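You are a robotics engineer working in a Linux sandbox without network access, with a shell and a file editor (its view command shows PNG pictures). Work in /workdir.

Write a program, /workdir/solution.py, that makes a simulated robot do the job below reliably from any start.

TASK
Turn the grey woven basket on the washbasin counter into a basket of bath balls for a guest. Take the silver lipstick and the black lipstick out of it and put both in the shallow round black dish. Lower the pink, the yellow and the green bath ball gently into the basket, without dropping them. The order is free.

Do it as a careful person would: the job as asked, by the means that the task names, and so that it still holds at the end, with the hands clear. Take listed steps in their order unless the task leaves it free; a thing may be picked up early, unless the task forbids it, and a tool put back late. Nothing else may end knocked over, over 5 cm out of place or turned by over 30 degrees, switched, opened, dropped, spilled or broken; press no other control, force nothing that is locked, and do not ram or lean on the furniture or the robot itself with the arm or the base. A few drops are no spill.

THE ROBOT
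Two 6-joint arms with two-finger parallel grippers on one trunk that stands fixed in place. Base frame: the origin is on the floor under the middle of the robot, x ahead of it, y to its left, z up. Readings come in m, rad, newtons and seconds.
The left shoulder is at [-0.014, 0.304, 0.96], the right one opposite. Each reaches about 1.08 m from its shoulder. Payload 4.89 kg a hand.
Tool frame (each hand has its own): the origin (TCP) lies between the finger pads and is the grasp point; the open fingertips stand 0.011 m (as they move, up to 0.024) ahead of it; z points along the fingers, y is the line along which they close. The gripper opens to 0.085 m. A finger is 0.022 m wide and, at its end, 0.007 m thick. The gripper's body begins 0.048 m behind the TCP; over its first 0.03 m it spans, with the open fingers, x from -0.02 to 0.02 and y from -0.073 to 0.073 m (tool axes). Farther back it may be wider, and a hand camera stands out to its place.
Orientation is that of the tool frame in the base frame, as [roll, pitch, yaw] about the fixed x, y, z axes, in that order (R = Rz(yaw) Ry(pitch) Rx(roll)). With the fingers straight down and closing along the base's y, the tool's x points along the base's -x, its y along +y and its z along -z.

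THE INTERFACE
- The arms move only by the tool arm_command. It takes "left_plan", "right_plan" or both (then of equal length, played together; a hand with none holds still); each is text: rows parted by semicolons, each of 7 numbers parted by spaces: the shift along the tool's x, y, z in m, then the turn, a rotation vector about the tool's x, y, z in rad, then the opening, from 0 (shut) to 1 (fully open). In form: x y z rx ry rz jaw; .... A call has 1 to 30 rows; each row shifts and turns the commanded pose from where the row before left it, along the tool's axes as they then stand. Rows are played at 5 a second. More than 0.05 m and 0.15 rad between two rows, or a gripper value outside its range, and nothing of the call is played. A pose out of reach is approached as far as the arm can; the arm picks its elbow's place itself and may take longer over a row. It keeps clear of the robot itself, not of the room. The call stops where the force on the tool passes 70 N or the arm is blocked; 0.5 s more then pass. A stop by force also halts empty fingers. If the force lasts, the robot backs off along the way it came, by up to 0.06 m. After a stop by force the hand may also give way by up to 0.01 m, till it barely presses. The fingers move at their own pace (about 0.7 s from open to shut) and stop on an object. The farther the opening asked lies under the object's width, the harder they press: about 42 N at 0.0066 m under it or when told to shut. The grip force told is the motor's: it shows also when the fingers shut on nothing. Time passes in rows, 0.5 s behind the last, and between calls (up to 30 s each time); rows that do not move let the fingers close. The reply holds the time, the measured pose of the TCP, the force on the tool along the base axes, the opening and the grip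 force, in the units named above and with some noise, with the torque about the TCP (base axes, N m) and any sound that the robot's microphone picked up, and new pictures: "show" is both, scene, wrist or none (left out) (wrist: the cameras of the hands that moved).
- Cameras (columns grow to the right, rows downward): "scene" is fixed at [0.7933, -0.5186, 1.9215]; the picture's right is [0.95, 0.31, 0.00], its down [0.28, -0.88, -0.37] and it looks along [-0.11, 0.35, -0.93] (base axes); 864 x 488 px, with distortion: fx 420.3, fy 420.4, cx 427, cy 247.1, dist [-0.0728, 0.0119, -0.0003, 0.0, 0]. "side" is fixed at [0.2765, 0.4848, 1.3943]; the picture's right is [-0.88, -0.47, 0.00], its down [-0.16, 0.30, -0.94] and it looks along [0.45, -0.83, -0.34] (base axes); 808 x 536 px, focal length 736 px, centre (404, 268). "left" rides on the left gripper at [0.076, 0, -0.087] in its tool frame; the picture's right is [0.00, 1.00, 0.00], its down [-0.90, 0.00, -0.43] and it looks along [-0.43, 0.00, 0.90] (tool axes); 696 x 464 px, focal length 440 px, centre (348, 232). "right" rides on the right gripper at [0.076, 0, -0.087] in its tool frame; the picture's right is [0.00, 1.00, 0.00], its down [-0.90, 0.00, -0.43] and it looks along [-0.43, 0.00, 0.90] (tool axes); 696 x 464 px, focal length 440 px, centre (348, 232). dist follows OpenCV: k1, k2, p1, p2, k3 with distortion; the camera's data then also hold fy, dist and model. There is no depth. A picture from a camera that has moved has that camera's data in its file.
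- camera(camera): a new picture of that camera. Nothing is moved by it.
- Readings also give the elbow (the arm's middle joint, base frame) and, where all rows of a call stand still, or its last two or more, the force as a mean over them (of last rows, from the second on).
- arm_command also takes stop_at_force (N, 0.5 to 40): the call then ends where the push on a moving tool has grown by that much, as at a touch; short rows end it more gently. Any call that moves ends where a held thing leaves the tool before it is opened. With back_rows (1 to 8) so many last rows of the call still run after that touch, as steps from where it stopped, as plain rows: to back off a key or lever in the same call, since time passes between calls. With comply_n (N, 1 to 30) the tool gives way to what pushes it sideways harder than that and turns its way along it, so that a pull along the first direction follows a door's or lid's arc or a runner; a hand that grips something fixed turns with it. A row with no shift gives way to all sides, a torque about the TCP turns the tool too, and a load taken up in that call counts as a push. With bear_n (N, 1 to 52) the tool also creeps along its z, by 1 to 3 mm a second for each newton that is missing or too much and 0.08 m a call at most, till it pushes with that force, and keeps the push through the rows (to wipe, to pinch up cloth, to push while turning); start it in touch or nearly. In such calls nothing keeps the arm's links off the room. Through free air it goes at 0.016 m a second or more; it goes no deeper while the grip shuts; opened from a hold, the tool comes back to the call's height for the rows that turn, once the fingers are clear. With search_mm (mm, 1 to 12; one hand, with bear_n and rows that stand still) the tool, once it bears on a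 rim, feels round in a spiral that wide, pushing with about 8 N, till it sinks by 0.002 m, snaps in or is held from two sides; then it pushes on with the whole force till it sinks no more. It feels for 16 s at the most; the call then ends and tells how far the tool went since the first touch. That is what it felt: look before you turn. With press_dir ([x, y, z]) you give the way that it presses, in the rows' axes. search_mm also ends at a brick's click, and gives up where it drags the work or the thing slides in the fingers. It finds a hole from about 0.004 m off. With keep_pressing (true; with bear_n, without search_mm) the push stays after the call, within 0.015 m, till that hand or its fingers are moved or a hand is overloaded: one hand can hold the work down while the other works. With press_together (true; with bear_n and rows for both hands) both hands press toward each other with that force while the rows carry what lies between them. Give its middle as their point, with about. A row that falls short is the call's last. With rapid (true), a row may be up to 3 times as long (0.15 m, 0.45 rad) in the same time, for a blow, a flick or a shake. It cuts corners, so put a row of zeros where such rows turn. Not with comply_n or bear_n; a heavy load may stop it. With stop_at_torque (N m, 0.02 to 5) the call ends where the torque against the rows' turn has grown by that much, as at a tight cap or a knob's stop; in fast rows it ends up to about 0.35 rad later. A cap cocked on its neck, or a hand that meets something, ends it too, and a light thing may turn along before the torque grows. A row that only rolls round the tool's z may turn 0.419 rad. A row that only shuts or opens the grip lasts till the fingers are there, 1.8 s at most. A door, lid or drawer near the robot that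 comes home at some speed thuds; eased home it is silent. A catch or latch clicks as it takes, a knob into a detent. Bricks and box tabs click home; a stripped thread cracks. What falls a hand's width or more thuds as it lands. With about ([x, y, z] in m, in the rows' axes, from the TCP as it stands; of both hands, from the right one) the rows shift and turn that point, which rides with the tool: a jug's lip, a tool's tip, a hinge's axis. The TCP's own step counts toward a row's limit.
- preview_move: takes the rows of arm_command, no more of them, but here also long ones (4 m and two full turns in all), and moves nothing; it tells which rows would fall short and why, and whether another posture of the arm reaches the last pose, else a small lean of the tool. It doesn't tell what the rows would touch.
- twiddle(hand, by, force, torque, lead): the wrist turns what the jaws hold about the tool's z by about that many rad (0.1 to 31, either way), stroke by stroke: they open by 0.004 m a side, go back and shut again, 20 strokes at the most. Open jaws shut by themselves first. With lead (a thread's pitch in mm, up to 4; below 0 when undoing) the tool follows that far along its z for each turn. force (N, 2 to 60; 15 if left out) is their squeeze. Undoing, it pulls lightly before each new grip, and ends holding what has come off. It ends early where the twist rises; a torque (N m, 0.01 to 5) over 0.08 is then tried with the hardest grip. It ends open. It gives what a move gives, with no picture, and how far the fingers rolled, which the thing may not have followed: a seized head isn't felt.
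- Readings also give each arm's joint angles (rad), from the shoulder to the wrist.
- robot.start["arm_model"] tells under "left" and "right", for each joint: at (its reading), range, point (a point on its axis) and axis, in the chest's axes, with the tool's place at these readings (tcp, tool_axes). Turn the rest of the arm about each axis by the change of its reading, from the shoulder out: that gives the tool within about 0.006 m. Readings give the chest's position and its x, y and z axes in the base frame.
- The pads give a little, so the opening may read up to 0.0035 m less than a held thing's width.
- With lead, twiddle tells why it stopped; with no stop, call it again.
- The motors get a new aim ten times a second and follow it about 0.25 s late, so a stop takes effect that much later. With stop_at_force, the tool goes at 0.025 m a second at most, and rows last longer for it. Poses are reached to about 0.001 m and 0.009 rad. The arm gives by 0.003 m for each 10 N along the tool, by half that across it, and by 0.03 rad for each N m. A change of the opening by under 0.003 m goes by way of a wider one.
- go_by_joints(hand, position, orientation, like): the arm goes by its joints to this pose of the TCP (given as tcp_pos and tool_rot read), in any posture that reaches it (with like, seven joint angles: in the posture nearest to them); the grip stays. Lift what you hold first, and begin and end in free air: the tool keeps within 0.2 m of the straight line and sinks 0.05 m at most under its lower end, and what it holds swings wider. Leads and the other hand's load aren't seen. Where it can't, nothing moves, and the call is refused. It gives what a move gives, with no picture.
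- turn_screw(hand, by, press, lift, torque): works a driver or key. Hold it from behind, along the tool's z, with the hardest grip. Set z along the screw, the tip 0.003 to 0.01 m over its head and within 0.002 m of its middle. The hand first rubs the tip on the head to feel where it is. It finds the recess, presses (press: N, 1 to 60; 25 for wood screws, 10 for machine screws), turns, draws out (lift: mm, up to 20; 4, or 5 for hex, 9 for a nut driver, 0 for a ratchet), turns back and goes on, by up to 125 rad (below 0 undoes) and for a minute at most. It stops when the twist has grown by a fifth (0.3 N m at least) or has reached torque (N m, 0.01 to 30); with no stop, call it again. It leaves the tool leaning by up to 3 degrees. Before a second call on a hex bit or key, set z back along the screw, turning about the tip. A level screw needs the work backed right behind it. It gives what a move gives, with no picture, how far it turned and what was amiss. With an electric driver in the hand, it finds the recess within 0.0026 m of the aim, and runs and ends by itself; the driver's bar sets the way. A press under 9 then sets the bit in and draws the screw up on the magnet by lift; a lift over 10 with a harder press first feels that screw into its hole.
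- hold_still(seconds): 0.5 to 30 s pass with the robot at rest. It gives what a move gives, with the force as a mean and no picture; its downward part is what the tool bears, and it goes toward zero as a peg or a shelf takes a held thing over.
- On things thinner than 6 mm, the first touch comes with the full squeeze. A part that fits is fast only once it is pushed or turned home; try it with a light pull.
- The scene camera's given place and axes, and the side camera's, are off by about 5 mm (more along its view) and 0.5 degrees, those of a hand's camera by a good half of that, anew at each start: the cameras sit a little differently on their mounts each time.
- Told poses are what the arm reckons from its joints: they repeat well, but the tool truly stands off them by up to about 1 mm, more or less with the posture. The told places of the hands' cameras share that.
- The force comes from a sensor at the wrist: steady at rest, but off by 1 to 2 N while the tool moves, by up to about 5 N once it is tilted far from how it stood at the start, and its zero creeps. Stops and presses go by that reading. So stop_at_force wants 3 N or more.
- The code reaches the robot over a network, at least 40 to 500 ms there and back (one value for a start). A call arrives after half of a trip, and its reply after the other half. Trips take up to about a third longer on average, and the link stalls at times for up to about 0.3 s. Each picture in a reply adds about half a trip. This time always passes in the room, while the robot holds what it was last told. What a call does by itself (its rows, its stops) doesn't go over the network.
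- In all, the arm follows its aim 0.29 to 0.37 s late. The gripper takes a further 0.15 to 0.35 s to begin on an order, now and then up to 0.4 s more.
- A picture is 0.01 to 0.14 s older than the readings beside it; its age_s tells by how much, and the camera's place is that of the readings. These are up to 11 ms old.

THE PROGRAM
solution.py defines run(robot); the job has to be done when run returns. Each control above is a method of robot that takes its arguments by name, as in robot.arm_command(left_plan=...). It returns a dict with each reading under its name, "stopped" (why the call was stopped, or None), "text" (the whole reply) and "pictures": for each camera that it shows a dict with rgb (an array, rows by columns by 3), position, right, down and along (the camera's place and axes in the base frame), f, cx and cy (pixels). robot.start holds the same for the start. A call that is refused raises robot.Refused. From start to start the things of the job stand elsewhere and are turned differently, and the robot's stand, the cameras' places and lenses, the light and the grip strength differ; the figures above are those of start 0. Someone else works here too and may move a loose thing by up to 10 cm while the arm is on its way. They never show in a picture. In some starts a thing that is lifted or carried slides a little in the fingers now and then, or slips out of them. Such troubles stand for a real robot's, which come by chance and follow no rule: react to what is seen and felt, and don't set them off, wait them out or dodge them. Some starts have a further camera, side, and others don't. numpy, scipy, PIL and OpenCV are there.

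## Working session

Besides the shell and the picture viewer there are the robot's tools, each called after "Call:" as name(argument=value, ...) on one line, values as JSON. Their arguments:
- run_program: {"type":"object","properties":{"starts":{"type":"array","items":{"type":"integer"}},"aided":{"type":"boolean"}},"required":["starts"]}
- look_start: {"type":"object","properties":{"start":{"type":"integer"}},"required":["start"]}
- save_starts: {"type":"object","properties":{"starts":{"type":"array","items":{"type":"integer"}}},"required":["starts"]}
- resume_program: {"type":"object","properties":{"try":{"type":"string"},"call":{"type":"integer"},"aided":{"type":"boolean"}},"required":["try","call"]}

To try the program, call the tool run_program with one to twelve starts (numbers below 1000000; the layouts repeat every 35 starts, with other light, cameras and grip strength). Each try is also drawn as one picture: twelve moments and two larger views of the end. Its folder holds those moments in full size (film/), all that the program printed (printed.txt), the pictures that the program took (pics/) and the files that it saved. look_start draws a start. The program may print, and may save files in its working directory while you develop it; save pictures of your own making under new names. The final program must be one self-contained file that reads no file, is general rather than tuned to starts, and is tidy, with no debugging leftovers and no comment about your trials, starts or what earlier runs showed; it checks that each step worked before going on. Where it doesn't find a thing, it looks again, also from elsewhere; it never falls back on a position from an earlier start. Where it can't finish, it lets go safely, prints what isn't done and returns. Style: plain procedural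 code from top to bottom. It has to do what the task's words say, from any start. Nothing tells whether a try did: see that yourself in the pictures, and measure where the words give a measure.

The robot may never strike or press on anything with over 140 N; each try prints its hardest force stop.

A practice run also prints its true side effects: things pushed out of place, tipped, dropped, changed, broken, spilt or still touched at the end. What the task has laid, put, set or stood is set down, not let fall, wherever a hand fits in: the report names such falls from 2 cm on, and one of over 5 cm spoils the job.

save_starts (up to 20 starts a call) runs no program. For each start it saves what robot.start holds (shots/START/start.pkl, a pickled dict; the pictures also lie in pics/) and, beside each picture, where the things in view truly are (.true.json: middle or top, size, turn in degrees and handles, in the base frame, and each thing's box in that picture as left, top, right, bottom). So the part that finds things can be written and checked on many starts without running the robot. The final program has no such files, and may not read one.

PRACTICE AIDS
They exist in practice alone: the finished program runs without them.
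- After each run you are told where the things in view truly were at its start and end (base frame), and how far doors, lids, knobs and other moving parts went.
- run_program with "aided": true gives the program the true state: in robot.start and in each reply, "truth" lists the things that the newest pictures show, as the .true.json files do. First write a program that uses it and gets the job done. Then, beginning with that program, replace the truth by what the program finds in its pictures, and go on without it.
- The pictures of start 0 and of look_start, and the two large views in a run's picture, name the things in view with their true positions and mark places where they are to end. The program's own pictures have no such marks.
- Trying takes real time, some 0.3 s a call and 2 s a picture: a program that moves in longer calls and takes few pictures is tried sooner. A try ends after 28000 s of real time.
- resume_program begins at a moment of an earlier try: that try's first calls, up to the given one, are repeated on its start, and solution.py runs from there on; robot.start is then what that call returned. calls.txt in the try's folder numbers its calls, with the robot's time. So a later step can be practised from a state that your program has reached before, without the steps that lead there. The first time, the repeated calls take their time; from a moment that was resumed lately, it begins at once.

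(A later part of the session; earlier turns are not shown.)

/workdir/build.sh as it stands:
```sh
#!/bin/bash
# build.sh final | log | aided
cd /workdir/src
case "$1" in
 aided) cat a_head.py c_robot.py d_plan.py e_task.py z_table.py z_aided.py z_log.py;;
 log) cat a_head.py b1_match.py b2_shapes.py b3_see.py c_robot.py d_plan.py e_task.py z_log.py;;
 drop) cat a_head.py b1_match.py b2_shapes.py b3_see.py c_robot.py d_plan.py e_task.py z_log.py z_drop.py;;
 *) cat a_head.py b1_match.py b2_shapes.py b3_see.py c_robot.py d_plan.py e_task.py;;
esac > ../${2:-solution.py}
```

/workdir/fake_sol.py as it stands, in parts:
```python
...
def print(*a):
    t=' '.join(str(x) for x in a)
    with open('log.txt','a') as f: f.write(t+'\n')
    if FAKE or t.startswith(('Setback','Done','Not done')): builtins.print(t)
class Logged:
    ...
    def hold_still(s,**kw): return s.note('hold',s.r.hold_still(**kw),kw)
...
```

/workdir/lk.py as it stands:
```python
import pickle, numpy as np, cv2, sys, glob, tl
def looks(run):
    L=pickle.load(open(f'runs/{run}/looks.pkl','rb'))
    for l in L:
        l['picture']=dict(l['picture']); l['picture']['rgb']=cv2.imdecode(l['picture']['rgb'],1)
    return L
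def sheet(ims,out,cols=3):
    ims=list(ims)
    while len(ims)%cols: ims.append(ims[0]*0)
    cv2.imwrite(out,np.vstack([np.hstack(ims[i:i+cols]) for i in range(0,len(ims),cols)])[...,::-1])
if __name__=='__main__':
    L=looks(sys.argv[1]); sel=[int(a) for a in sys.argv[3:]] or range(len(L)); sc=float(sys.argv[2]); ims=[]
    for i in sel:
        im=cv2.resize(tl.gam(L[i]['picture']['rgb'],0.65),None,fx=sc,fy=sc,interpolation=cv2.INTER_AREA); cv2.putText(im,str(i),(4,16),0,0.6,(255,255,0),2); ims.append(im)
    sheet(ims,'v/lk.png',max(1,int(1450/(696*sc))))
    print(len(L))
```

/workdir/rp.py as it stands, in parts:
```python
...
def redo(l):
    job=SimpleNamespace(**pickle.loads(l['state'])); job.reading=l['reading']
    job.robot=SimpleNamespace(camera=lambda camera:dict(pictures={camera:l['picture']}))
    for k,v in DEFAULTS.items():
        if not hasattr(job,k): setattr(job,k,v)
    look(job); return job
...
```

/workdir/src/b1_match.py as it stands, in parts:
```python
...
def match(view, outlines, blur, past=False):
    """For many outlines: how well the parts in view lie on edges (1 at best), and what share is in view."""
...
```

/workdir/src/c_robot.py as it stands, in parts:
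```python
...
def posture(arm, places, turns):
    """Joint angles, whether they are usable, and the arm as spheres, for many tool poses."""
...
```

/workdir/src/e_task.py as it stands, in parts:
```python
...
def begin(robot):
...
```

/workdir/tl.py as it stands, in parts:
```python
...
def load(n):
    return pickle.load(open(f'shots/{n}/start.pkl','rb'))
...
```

```bash
cd /workdir; sed -n 150,260p runs/018_start60/log.txt | cut -c1-150; python lk.py 018_start60 0.6 12 13 14 15 16 17; cat runs/018_start60/printed.txt
```

```text
#91 t205.6 cpu35 arm r [0.8215, -0.3366, 0.903] [-172.0, 0.0, 81.0] F [0.1, -0.4, 0.9] w 0.0 
#92 t208.4 cpu35 arm r [0.8478, -0.34, 0.903] [-172.0, 0.0, 81.0] F [-0.7, 0.0, 1.1] w 0.0 
#93 t209.6 cpu35 arm r [0.8454, -0.3398, 0.903] [-172.0, 0.0, 81.0] F [0.2, -0.1, 0.7] w 0.0 
#94 t211.4 cpu35 arm r [0.8459, -0.3402, 0.9329] [-172.0, 0.0, 81.0] F [-0.1, -1.0, 0.4] w 0.0 
#95 t213.0 cpu35 arm r [0.8456, -0.3404, 0.9827] [-172.0, 0.0, 81.0] F [-0.3, -0.4, 0.5] w 0.0 
#96 t215.1 cpu35 arm r [0.842, -0.3822, 1.0304] [-164.0, -14.0, 56.0] F [-0.3, 0.2, 1.3] w 0.0 
#97 camera right
    saw[22] s 2 di 2 s 1 b 2 bk 2 b 2 b 2 s 2 s 1 posts 2   0.4s
    freedom 450  0s
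    plan_push right [ 0.8375 -0.3429  0.8982] lean 0 cost 7.13   1.0s
== make_room 
#98 t219.6 cpu37 arm r [0.8374, -0.3432, 0.983] [180.0, -0.0, 87.0] F [0.3, -0.2, -0.1] w 0.0 
#99 camera right
    saw[23] s 2 di 2 s 1 b 2 bk 2 b 2 b 1 s 2 s 1 posts 2   0.5s
    plan_push right [ 0.8371 -0.3441  0.8982] lean 0 cost 6.41   1.3s
#100 t223.1 cpu39 arm r [0.8373, -0.3433, 0.9831] [180.0, -0.0, 87.0] F [0.1, -0.3, 0.0] w 0.0 
#101 t227.5 cpu39 arm r [0.8367, -0.3443, 0.9011] [180.0, -0.0, 87.0] F [0.3, -0.2, -0.1] w 0.0 
#102 t228.9 cpu39 arm r [0.8368, -0.3443, 0.8983] [180.0, -0.0, 87.0] F [0.4, -0.1, -0.1] w 0.0 
#103 t230.7 cpu39 arm r [0.8484, -0.344, 0.899] [180.0, 0.0, 87.0] F [-1.3, -0.7, 2.8] w 0.0 
#104 t231.9 cpu39 arm r [0.8473, -0.3447, 0.8982] [180.0, -0.0, 87.0] F [0.4, -0.2, 0.0] w 0.0 
#105 t233.8 cpu39 arm r [0.8467, -0.3444, 0.9284] [180.0, -0.0, 87.0] F [0.3, -0.1, -0.5] w 0.0 
#106 t235.4 cpu39 arm r [0.8469, -0.3442, 0.9823] [180.0, -0.0, 87.0] F [0.6, 0.2, -0.3] w 0.0 
#107 t237.0 cpu39 arm r [0.8434, -0.3487, 1.0394] [-180.0, 0.0, 90.0] F [0.3, 0.1, -0.2] w 0.0 
#108 camera right
    saw[24] s 2 di 2 s 1 b 2 bk 1 b 2 b 1 s 2 s 1 posts 2   0.3s
    freedom 450  0s
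== pick_up plan_ball
    basket_place right [ 0.8391 -0.3208  0.8988] lean 18 cost 7.56 lift 6.5  0.2s
    plan_ball right [ 0.7402 -0.1991  0.8885] lean 16 cost 1.62   0.5s
#109 t241.0 cpu40 arm r [0.8433, -0.3487, 1.0397] [-180.0, 0.0, 90.0] F [0.7, 0.1, 0.0] w 0.0705 
#110 t245.7 cpu40 arm r [0.7404, -0.1992, 0.9829] [-164.0, 0.0, -150.0] F [1.1, -0.4, -2.0] w 0.0705 
#111 camera right
    saw[25] s 2 di 2 s 1 b 1 bk 1 b 0 b 1 s 2 s 1 posts 2   0.6s
    basket_place right [ 0.8377 -0.3193  0.9003] lean 18 cost 9.27 lift 8.0  0.3s
    plan_ball right [ 0.7419 -0.2088  0.8885] lean 16 cost 0.48   0.7s
#112 t249.6 cpu42 arm r [0.7424, -0.2089, 0.9836] [164.0, -0.0, -165.0] F [0.4, 0.3, 0.9] w 0.0705 
#113 t254.4 cpu42 arm r [0.7421, -0.2091, 0.892] [164.0, -0.0, -165.0] F [0.3, -0.1, 1.6] w 0.0705 
#114 t255.8 cpu42 arm r [0.7417, -0.2087, 0.8882] [164.0, -0.0, -165.0] F [0.1, 0.4, 1.6] w 0.0705 
#115 t258.6 cpu42 arm r [0.7417, -0.2088, 0.8881] [164.0, -0.0, -165.0] F [-0.1, 0.1, 1.5] w 0.0484 
#116 t260.4 cpu42 arm r [0.7417, -0.2087, 0.918] [164.0, -0.0, -165.0] F [-0.1, 0.4, 0.2] w 0.0484 
#117 t262.4 cpu42 arm r [0.7417, -0.2087, 1.0032] [164.0, -0.0, -165.0] F [-0.2, 0.1, 0.0] w 0.0484 
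== put_ball
    basket_place right [ 0.8377 -0.3193  0.9003] lean 18 cost 8.72 lift 8.0  0.3s
#118 t264.9 cpu42 arm r [0.838, -0.32, 1.0025] [162.0, 0.0, -171.0] F [0.2, 0.2, 0.5] w 0.0484 
#119 camera right
    saw[26] s 2 di 2 s 1 b 1 bk 0 b 1 s 2 s 1 posts 2   0.4s
    basket_place right [ 0.8386 -0.3209  0.8988] lean 18 cost 6.50 lift 6.5  0.2s
#120 t267.2 cpu43 arm r [0.8383, -0.3208, 1.0032] [162.0, 0.0, -171.0] F [0.0, 0.3, 0.5] w 0.0484 
#121 t271.4 cpu43 arm r [0.8387, -0.3207, 0.9243] [162.0, 0.0, -171.0] F [0.0, 0.0, 0.8] w 0.0484 
#122 t275.3 cpu43 arm r [0.838, -0.3209, 0.8979] [162.0, 0.0, -171.0] F [0.1, 0.1, 0.4] w 0.0484 
#123 t277.3 cpu43 arm r [0.8383, -0.3207, 0.8979] [162.0, 0.0, -171.0] F [0.0, 0.0, 1.3] w 0.0543 
#124 t279.1 cpu43 arm r [0.8382, -0.3208, 0.9277] [162.0, 0.0, -171.0] F [0.2, 0.0, 0.8] w 0.0543 
#125 t280.7 cpu43 arm r [0.8389, -0.3207, 0.9823] [162.0, 0.0, -171.0] F [0.1, -0.1, 0.9] w 0.0543 
#126 t284.9 cpu43 arm r [0.8398, -0.3298, 1.04] [-180.0, 0.0, -75.0] F [0.6, -0.5, 0.2] w 0.0543 
#127 camera right
    saw[27] s 2 di 2 s 1 b 2 bk 2 b 2 b 2 s 2 s 1 posts 2   0.5s
    freedom 450  0s
== pick_up plan_ball
    basket_place right [ 0.8358 -0.3661  0.9063] lean 12 cost 5.96 lift 13.5  0.2s
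    plan_ball right [ 0.7711 -0.1466  0.8871] lean 29 cost 2.68   0.3s
#128 t288.5 cpu44 arm r [0.8398, -0.3299, 1.04] [-180.0, 0.0, -75.0] F [0.7, -0.2, -0.3] w 0.0705 
#129 t291.2 cpu44 arm r [0.7716, -0.1467, 0.9838] [-162.0, 23.0, -113.0] F [0.8, 0.4, -1.5] w 0.0705 
#130 camera right
    saw[28] s 2 di 2 s 1 b 1 bk 2 b 2 b 2 s 2 s 1 posts 2   0.4s
    basket_place right [ 0.8358 -0.3661  0.9063] lean 12 cost 5.89 lift 13.5  0.3s
    plan_ball right [ 0.7706 -0.1463  0.8871] lean 29 cost 1.20   0.4s
#131 t293.7 cpu45 arm r [0.7704, -0.1465, 0.9826] [-163.0, 23.0, -113.0] F [1.1, 0.5, -1.3] w 0.0705 
#132 t298.5 cpu45 arm r [0.7708, -0.1465, 0.8918] [-163.0, 23.0, -113.0] F [1.1, 0.7, -1.0] w 0.0705 
#133 t300.1 cpu45 arm r [0.7698, -0.1469, 0.8873] [-163.0, 23.0, -113.0] F [1.3, 0.6, -1.2] w 0.0705 
#134 t302.9 cpu45 arm r [0.7698, -0.1469, 0.8872] [-163.0, 23.0, -113.0] F [0.9, 0.3, -1.0] w 0.0491 
#135 t304.7 cpu45 arm r [0.7706, -0.1471, 0.9169] [-163.0, 23.0, -113.0] F [1.2, 1.0, -1.8] w 0.0491 
#136 t306.7 cpu45 arm r [0.7707, -0.1471, 1.003] [-163.0, 23.0, -113.0] F [1.3, 0.9, -2.0] w 0.0491 
== put_ball
    basket_place right [ 0.8358 -0.3661  0.9063] lean 12 cost 6.29 lift 13.5  0.2s
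#137 t309.5 cpu46 arm r [0.8382, -0.3636, 1.0024] [-168.0, 0.0, -135.0] F [1.0, 0.0, -1.7] w 0.0491 
#138 camera right
    saw[29] s 0 di 2 s 1 bk 1 b 2 b 2 s 0 s 1 posts 2   0.4s
    basket_place right [ 0.8351 -0.3658  0.9063] lean 12 cost 5.89 lift 13.5  0.2s
#139 t311.8 cpu46 arm r [0.8378, -0.3627, 1.002] [-168.0, -0.0, -135.0] F [0.8, -0.1, -2.1] w 0.0491 
#140 t315.0 cpu46 arm r [0.8382, -0.3632, 0.9485] [-168.0, -0.0, -135.0] F [0.8, 0.0, -1.8] w 0.0491 
#141 t317.1 cpu46 arm r [0.8352, -0.3659, 0.9248] [-168.0, 0.0, -135.0] F [1.6, 0.4, -1.7] w 0.0491 
#142 t320.1 cpu46 arm r [0.8352, -0.3663, 0.9064] [-168.0, 0.0, -135.0] F [0.3, -0.2, 1.1] w 0.0491 
#143 t322.0 cpu46 arm r [0.835, -0.3661, 0.9053] [-168.0, 0.0, -135.0] F [1.1, 0.0, -0.8] w 0.054 
#144 t323.8 cpu46 arm r [0.8353, -0.3658, 0.9351] [-168.0, 0.0, -135.0] F [1.0, -0.1, -1.6] w 0.054 
#145 t325.5 cpu46 arm r [0.8353, -0.3657, 0.9825] [-168.0, 0.0, -135.0] F [1.6, -0.6, -1.5] w 0.054 
#146 t332.6 cpu46 arm r [0.7901, -0.3704, 1.0214] [180.0, -30.0, 30.0] F [1.4, 0.6, -0.9] w 0.054 
#147 camera right
    saw[30] s 2 di 4 s 3 b 2 bk 2 b 2 b 1 s 2 s 3 posts 2   0.4s
== survey
#148 t335.6 cpu47 arm r [0.7283, -0.3727, 1.1689] [-180.0, -30.0, 30.0] F [1.9, 0.7, -1.2] w 0.054 
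#149 camera right
    saw[31] s 3 di 4 s 4 b 2 bk 1 b 3 b 3 s 4 s 3 posts 2   0.5s
#150 t342.2 cpu47 arm r [0.4749, -0.4811, 1.1885] [180.0, 0.0, 180.0] F [1.2, -0.1, 0.0] w 0.054 
Done: the lipsticks are in the dish, the balls in the basket.
32
Setback: the things are not where they were
Setback: the things are not where they were
Done: the lipsticks are in the dish, the balls in the basket.
```

View /workdir/v/lk.png

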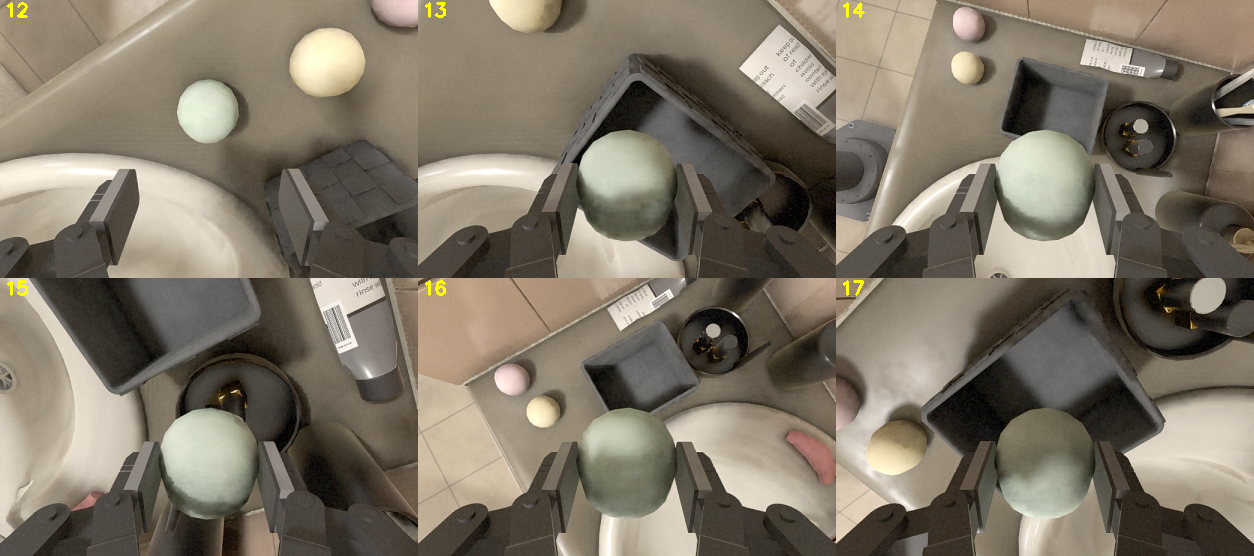

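```bash
cd /workdir; cat > disp.py <<'E'
import sys,pickle,glob,numpy as np
for d in sys.argv[1:]:
    try: L=pickle.load(open(d+'/looks.pkl','rb'))
    except Exception as e: continue
    out=[]
    for key in ('woven basket','ring dish'):
        tr=[(i,np.array(x['centre']),x.get('turn',x.get('turn_deg'))) for i,l in enumerate(L) for x in (l['truth'] or []) if key in x.get('name',x.get('kind',''))]
        if not tr: continue
        j=[(b[0],round(1e3*np.linalg.norm(b[1]-a[1]))) for a,b in zip(tr,tr[1:]) if np.linalg.norm(b[1]-a[1])>.004]
        out.append('%s tot %.0f turn %s->%s %s'%(key[-6:],1e3*np.linalg.norm(tr[-1][1]-tr[0][1]),tr[0][2],tr[-1][2],j))
    print(d[5:],' | '.join(out))
E
python disp.py runs/01[1348]_*; python - <<'E'
import pickle
L=pickle.load(open('/workdir/runs/018_start60/looks.pkl','rb'))
print([x for x in L[12]['truth'] if 'basket' in str(x)])
E
```

```text
011_start0 basket tot 4 turn None->None [] | g dish tot 0 turn None->None []
011_start1 basket tot 3 turn None->None [] | g dish tot 63 turn None->None [(2, 63)]
011_start2 basket tot 1 turn None->None [] | g dish tot 0 turn None->None []
013_start28 basket tot 13 turn None->None [(4, 11), (21, 37), (30, 77), (32, 44), (40, 43), (42, 77), (44, 38)] | g dish tot 0 turn None->None []
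013_start3 basket tot 34 turn None->None [(4, 27), (21, 7)] | g dish tot 0 turn None->None []
013_start33 basket tot 10 turn None->None [(7, 37), (24, 5), (33, 4), (41, 37)] | g dish tot 30 turn None->None [(3, 31)]
013_start4 basket tot 5 turn None->None [(6, 33), (27, 6), (29, 33)] | g dish tot 0 turn None->None []
014_start40 basket tot 5 turn None->None [(25, 4)] | g dish tot 0 turn None->None []
014_start41 basket tot 4 turn None->None [] | g dish tot 0 turn None->None []
014_start42 basket tot 7 turn None->None [(17, 9)] | g dish tot 0 turn None->None []
014_start43 basket tot 2 turn None->None [] | g dish tot 30 turn None->None [(2, 29)]
014_start44 basket tot 1 turn None->None [] | g dish tot 0 turn None->None []
014_start45 basket tot 5 turn None->None [(26, 5)] | g dish tot 0 turn None->None []
014_start46 basket tot 2 turn None->None [] | g dish tot 0 turn None->None []
014_start47 basket tot 1 turn None->None [] | g dish tot 0 turn None->None []
014_start48 basket tot 1 turn None->None [] | g dish tot 0 turn None->None []
014_start49 basket tot 0 turn None->None [] | g dish tot 0 turn None->None []
018_start52 basket tot 4 turn None->None [] | g dish tot 0 turn None->None []
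018_start60 basket tot 57 turn None->None [(12, 43), (20, 15), (22, 5)] | g dish tot 0 turn None->None []
018_start61 basket tot 3 turn None->None [] | g dish tot 0 turn None->None []
018_start62 basket tot 1 turn None->None [] | g dish tot 0 turn None->None []
018_start64 basket tot 2 turn None->None [] | g dish tot 0 turn None->None []
018_start65 basket tot 8 turn None->None [(16, 5)] | g dish tot 0 turn None->None []
018_start66 basket tot 3 turn None->None [] | g dish tot 1 turn None->None []
018_start67 basket tot 3 turn None->None [] | g dish tot 0 turn None->None []
018_start69 basket tot 2 turn None->None [] | g dish tot 1 turn None->None []
[{'name': 'woven basket', 'centre': [0.822, -0.338, 0.894], 'size': [0.128, 0.108, 0.088], 'yaw': -45.0, 'tilt': 0, 'foot_top_z': [0.85, 0.938]}]
```

View /workdir/runs/018_start60/film.png

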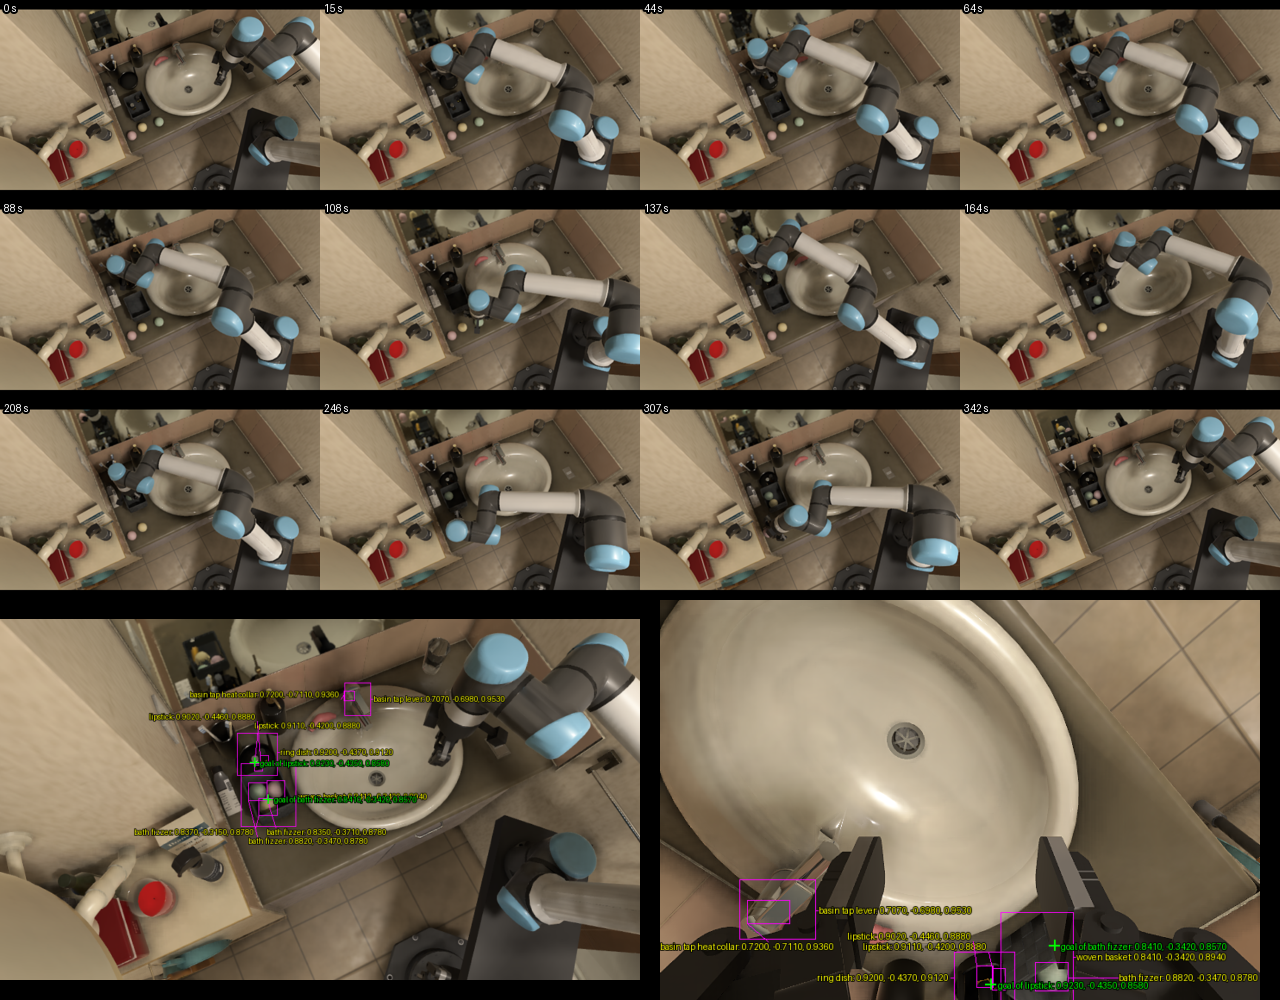

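```bash
cd /workdir; python - <<'E'
import pickle,json,glob
L=pickle.load(open('/workdir/runs/018_start60/looks.pkl','rb'))
names=set()
for l in L:
    for x in l['truth'] or []: names.add(x['name'])
print(names)
for i,l in enumerate(L):
    for x in l['truth'] or []:
        if 'basket' in x['name'] and i in (1,11,12,18,20,22,24,27,30,31): print(i,x)
E
tail -5 runs/018_start60/calls.txt | cut -c1-200; ls runs/018_start60/film
```

```text
{'scent refill box', 'ring dish', 'toothbrush', 'toothbrush cup', 'soap dispenser pump', 'spray trigger', 'room spray bottle', 'basin tap lever', 'first aid tin', 'basin tap heat collar', 'bath fizzer', 'lipstick', 'squeezed toothpaste tube', 'worn soap', 'lipstick cap', 'soap dispenser', 'woven basket', 'candle glass', 'squeezed toothpaste tube cap'}
1 {'name': 'woven basket', 'centre': [0.804, -0.299, 0.894], 'size': [0.128, 0.108, 0.088], 'yaw': -44.0, 'tilt': 0, 'foot_top_z': [0.85, 0.938]}
11 {'name': 'woven basket', 'centre': [0.804, -0.299, 0.894], 'size': [0.128, 0.108, 0.088], 'yaw': -44.0, 'tilt': 0, 'foot_top_z': [0.85, 0.938]}
12 {'name': 'woven basket', 'centre': [0.822, -0.338, 0.894], 'size': [0.128, 0.108, 0.088], 'yaw': -45.0, 'tilt': 0, 'foot_top_z': [0.85, 0.938]}
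18 {'name': 'woven basket', 'centre': [0.822, -0.338, 0.894], 'size': [0.128, 0.108, 0.088], 'yaw': -45.0, 'tilt': 0, 'foot_top_z': [0.85, 0.938]}
20 {'name': 'woven basket', 'centre': [0.837, -0.34, 0.894], 'size': [0.128, 0.108, 0.088], 'yaw': -45.0, 'tilt': 0, 'foot_top_z': [0.85, 0.938]}
22 {'name': 'woven basket', 'centre': [0.842, -0.341, 0.894], 'size': [0.128, 0.108, 0.088], 'yaw': -45.0, 'tilt': 0, 'foot_top_z': [0.85, 0.938]}
24 {'name': 'woven basket', 'centre': [0.842, -0.34, 0.894], 'size': [0.128, 0.108, 0.088], 'yaw': -45.0, 'tilt': 0, 'foot_top_z': [0.85, 0.938]}
27 {'name': 'woven basket', 'centre': [0.842, -0.34, 0.894], 'size': [0.128, 0.108, 0.088], 'yaw': -45.0, 'tilt': 0, 'foot_top_z': [0.85, 0.938]}
30 {'name': 'woven basket', 'centre': [0.841, -0.342, 0.894], 'size': [0.128, 0.108, 0.088], 'yaw': -45.0, 'tilt': 0, 'foot_top_z': [0.85, 0.938]}
31 {'name': 'woven basket', 'centre': [0.841, -0.342, 0.894], 'size': [0.128, 0.108, 0.088], 'yaw': -45.0, 'tilt': 0, 'foot_top_z': [0.85, 0.938]}
146 332.6 s arm_command
147 332.9 s camera
148 335.6 s arm_command
149 335.9 s camera
150 342.2 s arm_command
00_0s.png
01_15s.png
02_44s.png
03_64s.png
04_88s.png
05_108s.png
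06_137s.png
07_164s.png
08_208s.png
09_246s.png
10_307s.png
11_342s.png
```

```bash
cd /workdir; cat > solution.py <<'E'
def run(robot):
    robot.hold_still(seconds=1.0)
    raise SystemError("test only")
E
```

```text
(no output)
```

Call:
resume_program(try="018_start60", call=48)

```text
start 60: the program crashed; ended at 107 s after 1 calls; force stops 0; side effects: none; picture: runs/019_start60/film.png
truly, at the start (base frame, m): lipstick middle [0.829, -0.29, 0.887], turned -34.0 degrees; ring dish middle [0.92, -0.437, 0.912], turned -135.0 degrees; lipstick middle [0.82, -0.343, 0.887], turned -34.0 degrees; bath fizzer middle [0.778, -0.141, 0.874], turned -135.0 degrees; woven basket middle [0.804, -0.299, 0.894], turned -44.0 degrees; bath fizzer middle [0.741, -0.204, 0.874], turned -59.0 degrees; bath fizzer middle [0.665, -0.264, 0.874], turned 12.0 degrees; basin tap lever middle [0.707, -0.698, 0.953], turned to -0.0 degrees (shut 0.0, open 25.0); basin tap heat collar middle [0.72, -0.711, 0.936], turned to 0.0 degrees (shut 45.0, open -45.0)
truly, at the end (base frame, m): lipstick middle [0.911, -0.42, 0.888], turned -134.0 degrees; ring dish middle [0.92, -0.437, 0.912], turned -135.0 degrees; lipstick middle [0.902, -0.446, 0.888], turned -69.0 degrees; bath fizzer middle [0.778, -0.141, 0.874], turned -135.0 degrees; woven basket middle [0.822, -0.338, 0.894], turned -45.0 degrees; bath fizzer middle [0.741, -0.204, 0.874], turned -59.0 degrees; bath fizzer middle [0.665, -0.264, 0.874], turned 12.0 degrees; lipstick cap middle [0.911, -0.42, 0.905], turned -134.0 degrees; room spray bottle middle [0.839, -0.086, 1.179], turned 155.0 degrees; lipstick cap middle [0.902, -0.446, 0.905], turned -69.0 degrees; scent refill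 box middle [0.879, -0.132, 1.169], turned -129.0 degrees; squeezed toothpaste tube middle [0.972, -0.319, 0.86], turned -135.0 degrees; spray trigger middle [0.851, -0.061, 1.238], turned to -0.0 degrees (shut 0.0, open 22.0); toothbrush middle [0.999, -0.451, 0.946], turned -174.0 degrees; worn soap middle [0.782, -0.619, 0.883], turned -123.0 degrees; soap dispenser pump middle [0.907, -0.566, 1.029], slid to -0.0 (shut 0.0, open 0.014)
truly, parts that move: basin tap lever turns from 0 (shut) to 25 (open) degrees: -0 at the start, -0 to -0 on the way, -0 at the end; basin tap heat collar turns from 45 (shut) to -45 (open) degrees: 0 at the start, 0 to 0 on the way, 0 at the end; spray trigger turns from 0 (shut) to 22 (open) degrees: -0 at the start, -0 to -0 on the way, -0 at the end; soap dispenser pump slides from 0 (shut) to 14 (open) mm: -0 at the start, -0 to -0 on the way, -0 at the end
Traceback (most recent call last):
  File "solution.py", line 3, in run
    raise SystemError("test only")
SystemError: test only
```

```bash
cd /workdir; ./build.sh log; grep -n -B7 -A1 -m3 Setback runs/018_start66/log.txt | cut -c1-170; grep -n Setback runs/018_start66/log.txt | cut -d: -f1 | tr '\n' ' '; cat rp.py; cat t_dbg.py | head -20
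```

```text
220-#143 t323.0 cpu42 arm r [0.759, 0.0129, 0.9824] [-168.0, 0.0, -163.0] F [0.4, 1.0, 0.5] w 0.0538 
221-#144 t328.4 cpu42 arm r [0.7414, 0.0408, 1.0341] [180.0, -15.0, -15.0] F [0.2, 0.5, 0.7] w 0.0538 
222-#145 camera right
223-    saw[27] s 2 di 3 s 1 b 1 bk 1 b 1 b 2 s 2 s 1 posts 2   0.5s
224-== survey
225-#146 t331.0 cpu42 arm r [0.7121, 0.0484, 1.1223] [-179.0, -25.0, -5.0] F [0.3, 0.5, 0.5] w 0.0538 ['right hand out of reach, approached as far as the arm can: row 3 (
226-== recover 
227:Setback: a move ended early: the hand fell short
228-#147 t332.8 cpu42 hold r [0.712, 0.0485, 1.1225] [-179.0, -25.0, -5.0] F [0.2, 0.6, 0.3] w 0.0538 
229-== survey
230-#148 t333.9 cpu42 arm r [0.712, 0.0485, 1.1225] [-179.0, -25.0, -5.0] F [0.2, 1.1, 0.3] w 0.0538 ['right hand out of reach, approached as far as the arm can: row 1 (r
231-== recover 
232:Setback: a move ended early: the hand fell short
233-#149 t335.8 cpu42 hold r [0.712, 0.0485, 1.1225] [-179.0, -25.0, -5.0] F [0.1, 0.6, 0.5] w 0.0538 
234-== survey
235-#150 t336.9 cpu42 arm r [0.712, 0.0485, 1.1225] [-179.0, -25.0, -5.0] F [0.3, 0.9, 0.4] w 0.0538 ['right hand out of reach, approached as far as the arm can: row 1 (r
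236-== recover 
237:Setback: a move ended early: the hand fell short
238-#151 t338.8 cpu42 hold r [0.712, 0.0485, 1.1225] [-179.0, -25.0, -5.0] F [0.2, 0.8, 0.0] w 0.0538 
227 232 237 242 247 252 257 262 266 270 274 278 """rp.py RUN:i:j.. : redo single logged looks from their logged state; overlay -> v/p.png (truth balls in white)"""
import sys, pickle, time, glob, os, lk, tl
exec(''.join(open(f'src/{f}.py').read() for f in 'a_head b1_match b2_shapes b3_see c_robot d_plan e_task'.split()))
np.set_printoptions(precision=1,suppress=True,linewidth=190)
src=open('replay.py').read(); exec(src[src.index('def draw'):src.index('def replay')])
def redo(l):
    job=SimpleNamespace(**pickle.loads(l['state'])); job.reading=l['reading']
    job.robot=SimpleNamespace(camera=lambda camera:dict(pictures={camera:l['picture']}))
    for k,v in DEFAULTS.items():
        if not hasattr(job,k): setattr(job,k,v)
    look(job); return job
DEFAULTS=dict(failed_poses=[],sightings=[])
if __name__=='__main__':
    ims=[]
    for a in sys.argv[1:]:
        run,*show=a.split(':'); L=lk.looks(os.path.basename(run))
        for i in map(int,show):
            l=L[i]; st=pickle.loads(l['state']); S=pickle.load(open(f'runs/{os.path.basename(run)}/start.pkl','rb')); st['mountings']={l['camera']:camera_mounting(S,l['camera'])}; l['state']=pickle.dumps(st); job=redo(l); im=overlay(job,l); v=read_view(l['picture'],job.mountings[l['camera']])
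            for t in tl.get(l['truth'] or [],'bath fizzer'): draw(im,v,ball_outlines(v,np.array(t['centre'])[None]-[0,0,.0015]),(255,255,255))
            cv2.putText(im,'%s %d'%(run,i),(4,16),0,.5,(255,255,0),1); ims.append(im)
    lk.sheet(ims,'v/p.png',2)
import sys
sys.argv=sys.argv[:1]
exec(open('rp.py').read().split("if __name__")[0])
for run,i in (('016_start56',15),('016_start57',12),('016_start57',-3),('015_start54',16)):
    job=redo(lk.looks(run)[i]); s=plan_clearing(job); print(run,i,None if s is None else s*1e3)
    j=job if s is None else with_basket_shifted(job,s); t=time.time()
    try: g=plan_stick(j); p=plan_stick_place(j,g.hand,g.load); print('  ',g.cost,p.cost,np.degrees(Rotation.from_matrix(p.turn).as_euler('ZXY')),time.time()-t)
    except Setback as e: print(e)
```

```bash
cd /workdir; for s in 52 65 69; do echo == $s; grep -n -B8 Setback runs/018_start$s/log.txt | cut -c1-190; done
```

```text
== 52
9-    freedom 450  3s
10-== pick_up plan_stick
11-    plan_stick right [ 0.8291 -0.3709  0.9276] lean 18 cost 1.63   2.2s
12-#6 t19.9 cpu9 arm r [0.8818, -0.3983, 1.0649] [-180.0, -15.0, -45.0] F [-0.5, 0.6, -0.2] w 0.0341 
13-#7 t21.5 cpu9 arm r [0.8289, -0.371, 0.9822] [180.0, -18.0, -45.0] F [-0.9, 0.6, 0.0] w 0.0341 
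14-#8 camera right
15-    saw[3] s 1 s 1 b 1 bk 1 b 0 b 0 s 1 s 1 posts 1 MISSING ['dish']  0.6s
16-== recover 
17:Setback: the things are not where they were
--
28-    saw[6] s 1 di 2 s 2 b 1 bk 0 b 0 b 1 s 1 s 2 posts 1   0.4s
29-    freedom 450  0s
30-== pick_up plan_stick
31-    plan_stick right [ 0.829  -0.372   0.9276] lean 18 cost 1.87   2.2s
32-#16 t42.2 cpu14 arm r [0.8289, -0.3716, 0.9828] [-180.0, 18.0, 150.0] F [-0.1, 0.5, 0.6] w 0.0341 
33-#17 camera right
34-    saw[7] s 1 di 2 s 2 b 1 b 0 b 1 s 1 s 2 posts 1 MISSING ['basket']  1.0s
35-== recover 
36:Setback: the things are not where they were
== 65
70-    basket_place right [ 0.8198 -0.3099  0.8932] lean 0 cost 0.45 lift 0.0  0.2s
71-    plan_ball right [ 0.7622 -0.2234  0.8892] lean 0 cost 0.03   0.9s
72-#45 t90.8 cpu20 arm r [0.7622, -0.2235, 0.9833] [180.0, 0.0, 120.0] F [0.2, -0.8, -0.1] w 0.0696 
73-#46 t95.2 cpu20 arm r [0.7621, -0.2235, 0.8929] [180.0, 0.0, 120.0] F [-0.4, -0.6, 0.0] w 0.0696 
74-#47 t96.5 cpu20 arm r [0.7622, -0.2236, 0.8892] [180.0, 0.0, 120.0] F [0.0, 0.4, 0.3] w 0.0696 
75-#48 t98.5 cpu20 arm r [0.7622, -0.2236, 0.8892] [180.0, 0.0, 120.0] F [-0.1, 0.2, 0.1] w 0.0 
76-#49 t100.7 cpu20 arm r [0.7621, -0.2236, 0.8892] [180.0, 0.0, 120.0] F [0.3, 0.0, 0.0] w 0.0704 
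77-== recover 
78:Setback: the grip missed
--
205-#127 camera right
206-    saw[24] s 1 di 3 s 2 bk 1 b 2 b 1 s 1 s 2 posts 2   0.4s
207-    basket_place right [ 0.798  -0.3098  0.9077] lean 13 cost 7.08 lift 15.0  0.2s
208-#128 t269.7 cpu39 arm r [0.8016, -0.3135, 1.0028] [-174.0, -12.0, 151.0] F [-0.4, 0.1, -0.1] w 0.0492 
209-#129 t272.7 cpu39 arm r [0.8012, -0.3137, 0.9491] [-174.0, -12.0, 151.0] F [0.3, 0.2, -0.7] w 0.0492 
210-#130 t274.6 cpu39 arm r [0.7974, -0.3095, 0.9249] [-174.0, -12.0, 151.0] F [0.7, 0.3, 0.4] w 0.0492 
211-#131 t276.9 cpu39 arm r [0.7973, -0.3095, 0.9134] [-174.0, -12.0, 151.0] F [-1.0, 0.4, 0.3] w 0.0492 ['stopped in row 8 (right hand): the force on the tool changed by as much as was aske
212-== recover 
213:Setback: the ball could not be lowered nearer than 21 mm to the basket's floor
== 69
80-    basket_place right [ 0.41   -0.7991  0.8932] lean 0 cost 0.44 lift 0.0  0.2s
81-    plan_ball right [ 0.4015 -0.5916  0.8892] lean 0 cost 0.03   0.8s
82-#52 t123.0 cpu21 arm r [0.4015, -0.592, 0.9825] [180.0, 0.0, 135.0] F [-0.6, 0.0, 0.3] w 0.0698 
83-#53 t127.5 cpu21 arm r [0.4011, -0.5919, 0.8922] [180.0, 0.0, 135.0] F [0.1, -0.8, 1.2] w 0.0698 
84-#54 t129.0 cpu21 arm r [0.4013, -0.5921, 0.8892] [180.0, 0.0, 135.0] F [0.7, -0.3, 0.6] w 0.0698 
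85-#55 t131.6 cpu21 arm r [0.4014, -0.5919, 0.8892] [180.0, 0.0, 135.0] F [0.2, -0.3, 1.2] w 0.0 
86-#56 t134.1 cpu21 arm r [0.4014, -0.5919, 0.8892] [180.0, 0.0, 135.0] F [0.4, -0.5, 1.2] w 0.0707 
87-== recover 
88:Setback: the grip missed
--
212-#133 camera right
213-    saw[26] s 1 di 2 s 2 bk 1 b 0 b 1 s 1 s 2 posts 1   0.4s
214-    basket_place right [ 0.3974 -0.821   0.9048] lean 12 cost 4.83 lift 12.0  0.2s
215-#134 t317.1 cpu39 arm r [0.3973, -0.8164, 1.0027] [-168.0, 0.0, 90.0] F [0.0, 0.1, 0.0] w 0.0496 
216-#135 t320.4 cpu40 arm r [0.3975, -0.8168, 0.949] [-168.0, 0.0, 90.0] F [-0.6, -0.3, 0.3] w 0.0496 
217-#136 t322.5 cpu40 arm r [0.3974, -0.8215, 0.9252] [-168.0, 0.0, 90.0] F [-0.1, 0.1, 0.1] w 0.0496 
218-#137 t325.1 cpu40 arm r [0.3972, -0.8216, 0.9129] [-168.0, 0.0, 90.0] F [-1.0, -0.7, 0.6] w 0.0496 ['stopped in row 9 (right hand): the force on the tool changed by as much as was asked;
219-== recover 
220:Setback: the ball could not be lowered nearer than 20 mm to the basket's floor
```

```bash
cd /workdir; sed -n 258,290p runs/018_start66/log.txt | cut -c1-260; python rp.py 018_start52:3:7 018_start60:13:14
```

```text
#159 t350.9 cpu43 hold r [0.712, 0.0485, 1.1225] [-179.0, -25.0, -5.0] F [0.3, 0.9, 0.4] w 0.0538 
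== survey
#160 t352.0 cpu43 arm r [0.712, 0.0485, 1.1225] [-179.0, -25.0, -5.0] F [0.1, 0.9, 0.6] w 0.0538 ['right hand out of reach, approached as far as the arm can: row 1 (row 1: the arm would meet the other arm; sho']
== recover 
Setback: a move ended early: the hand fell short
#161 t353.8 cpu43 hold r [0.712, 0.0485, 1.1225] [-179.0, -25.0, -5.0] F [0.4, 0.9, 0.4] w 0.0538 
#162 t355.0 cpu43 arm r [0.7113, 0.0479, 1.1228] [-179.0, -25.0, -5.0] F [0.2, 0.7, 0.5] w 0.0538 ['right hand out of reach, approached as far as the arm can: row 1 (row 1: the arm would meet the other arm; sho']
== recover 
Setback: a move ended early: the hand fell short
#163 t356.8 cpu43 hold r [0.7113, 0.048, 1.1227] [-179.0, -25.0, -5.0] F [0.4, 0.9, 0.5] w 0.0538 
#164 t357.9 cpu43 arm r [0.7113, 0.048, 1.1227] [-179.0, -25.0, -5.0] F [0.1, 0.9, 0.4] w 0.0538 ['right hand out of reach, approached as far as the arm can: row 1 (row 1: the arm would meet the other arm; sho']
== recover 
Setback: a move ended early: the hand fell short
#165 t359.8 cpu43 hold r [0.7113, 0.048, 1.1227] [-179.0, -25.0, -5.0] F [-0.1, 0.7, 0.6] w 0.0538 
#166 t360.9 cpu43 arm r [0.7113, 0.048, 1.1227] [-179.0, -25.0, -5.0] F [0.0, 0.9, 0.5] w 0.0538 ['right hand out of reach, approached as far as the arm can: row 1 (row 1: the arm would meet the other arm; sho']
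== recover 
Setback: a move ended early: the hand fell short
#167 t362.8 cpu43 hold r [0.7113, 0.048, 1.1227] [-179.0, -25.0, -5.0] F [0.2, 0.8, 0.5] w 0.0538 
#168 t363.9 cpu43 arm r [0.7113, 0.048, 1.1227] [-179.0, -25.0, -5.0] F [0.1, 0.9, 0.7] w 0.0538 ['right hand out of reach, approached as far as the arm can: row 1 (row 1: the arm would meet the other arm; sho']
== recover 
Setback: a move ended early: the hand fell short
#169 t365.7 cpu43 hold r [0.7113, 0.048, 1.1227] [-179.0, -25.0, -5.0] F [-0.2, 0.6, 0.3] w 0.0538 
Done: the lipsticks are in the dish, the balls in the basket.
```

View /workdir/v/p.png

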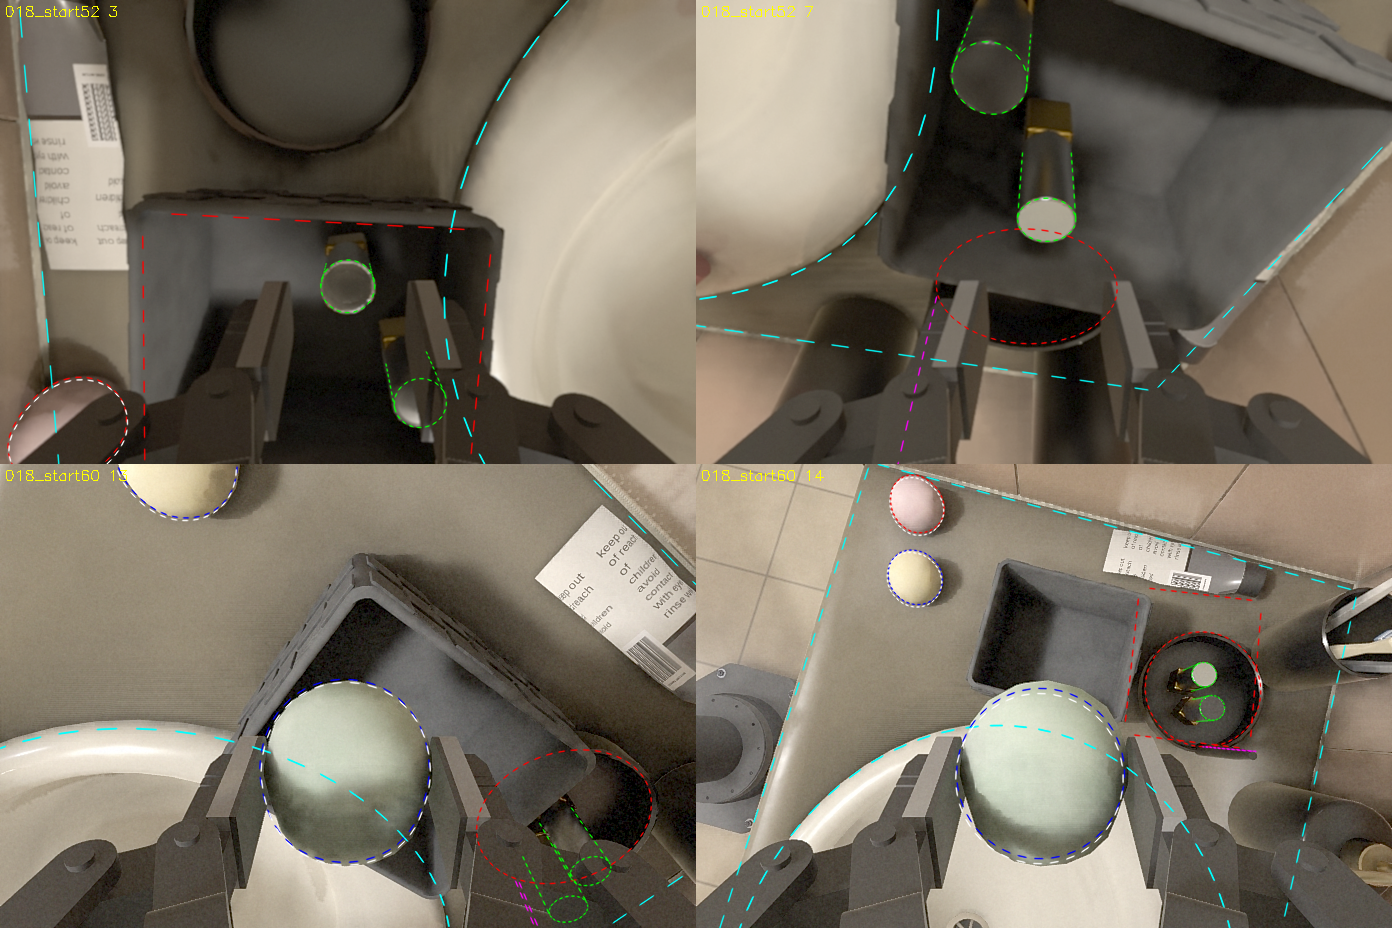

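```bash
cd /workdir; cat > t_arm.py <<'E'
import sys
sys.argv=sys.argv[:1]
exec(open('rp.py').read().split("if __name__")[0])
import re
np.set_printoptions(precision=3)
def gaps(job,place,turn,hand='right'):
    _,u,s,r=posture(job.arms[hand],place[None],turn[None]); o=job.resting[hand]
    b=np.linalg.norm(s[0][:,None]-o[:,:3],axis=-1)-r[:,None]-o[:,3]
    i,j=np.unravel_index(b.argmin(),b.shape); return b.min(),i,j,s[0][i],o[j]
job=redo(lk.looks('018_start66')[27])
print(job.home)
print(gaps(job,np.array([0.712,0.0485,1.1225]),Rotation.from_euler('xyz',[-179,-25,-5],degrees=True).as_matrix()))
S=pickle.load(open('runs/018_start66/start.pkl','rb')); print({k:S[k] for k in S if k.startswith('left')})
# least gaps reached without trouble in all runs
res=[]
for d in sorted(glob.glob('runs/01[1-8]_*')):
    if not os.path.exists(d+'/log.txt'): continue
    S=pickle.load(open(d+'/start.pkl','rb')); job=begin(SimpleNamespace(start=S)); best=(9,)
    for l in open(d+'/log.txt'):
        m=re.match(r'#(\d+) t\S+ cpu\d+ arm (\w) (\[.*?\]) (\[.*?\])',l)
        if m and 'out of reach' not in l:
            g=gaps(job,np.array(eval(m[3])),Rotation.from_euler('xyz',eval(m[4]),degrees=True).as_matrix(),'right' if m[2]=='r' else 'left')
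            if g[0]<best[0]: best=(g[0],g[1],g[2],m[1],m[2])
    res.append((best,d))
for b,d in sorted(res)[:10]: print(d,b)
E
python t_arm.py; grep -l "out of reach" runs/*/log.txt
```

```text
{'right': (array([ 0.455, -0.135,  1.203]), array([[-1.,  0., -0.],
       [ 0.,  1., -0.],
       [ 0., -0., -1.]])), 'left': (array([0.443, 0.168, 1.165]), array([[-1.   , -0.001,  0.   ],
       [-0.001,  1.   , -0.002],
       [ 0.   , -0.002, -1.   ]]))}
(np.float64(0.0503953400259671), np.int64(24), np.int64(16), array([ 0.513, -0.003,  1.298]), array([0.443, 0.168, 1.215, 0.11 ], dtype=float32))
{'left_tcp_pos': [0.443, 0.1681, 1.1653], 'left_tool_rot': [-3.14, 0.0, -3.141], 'left_contact_force': [0.0, 0.0, 0.0], 'left_wrist_torque': [0.0, 0.0, 0.0], 'left_opening': 0.085, 'left_grasp_force': 0.1, 'left_joint angles': [-2.264, -1.395, 0.0, 1.086, -0.312, 1.571, -2.264], 'left_elbow': [0.3331, 0.102, 1.0339]}
runs/013_start28 (np.float64(0.045418796208991224), np.int64(28), np.int64(16), '197', 'r')
runs/018_start66 (np.float64(0.06299638330318272), np.int64(24), np.int64(16), '144', 'r')
runs/017_start57 (np.float64(0.06602233215034248), np.int64(24), np.int64(16), '117', 'r')
runs/013_start3 (np.float64(0.06992534960000918), np.int64(24), np.int64(16), '122', 'r')
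runs/016_start57 (np.float64(0.07267332183754147), np.int64(24), np.int64(16), '154', 'r')
runs/018_start64 (np.float64(0.0783288272642568), np.int64(24), np.int64(16), '8', 'r')
runs/016_start55 (np.float64(0.0807969952283761), np.int64(24), np.int64(16), '67', 'r')
runs/014_start47 (np.float64(0.08113557721614861), np.int64(24), np.int64(16), '124', 'r')
runs/011_start2 (np.float64(0.08330423113315022), np.int64(5), np.int64(16), '94', 'r')
runs/014_start44 (np.float64(0.08363662929614785), np.int64(5), np.int64(16), '116', 'r')
runs/018_start66/log.txt
```

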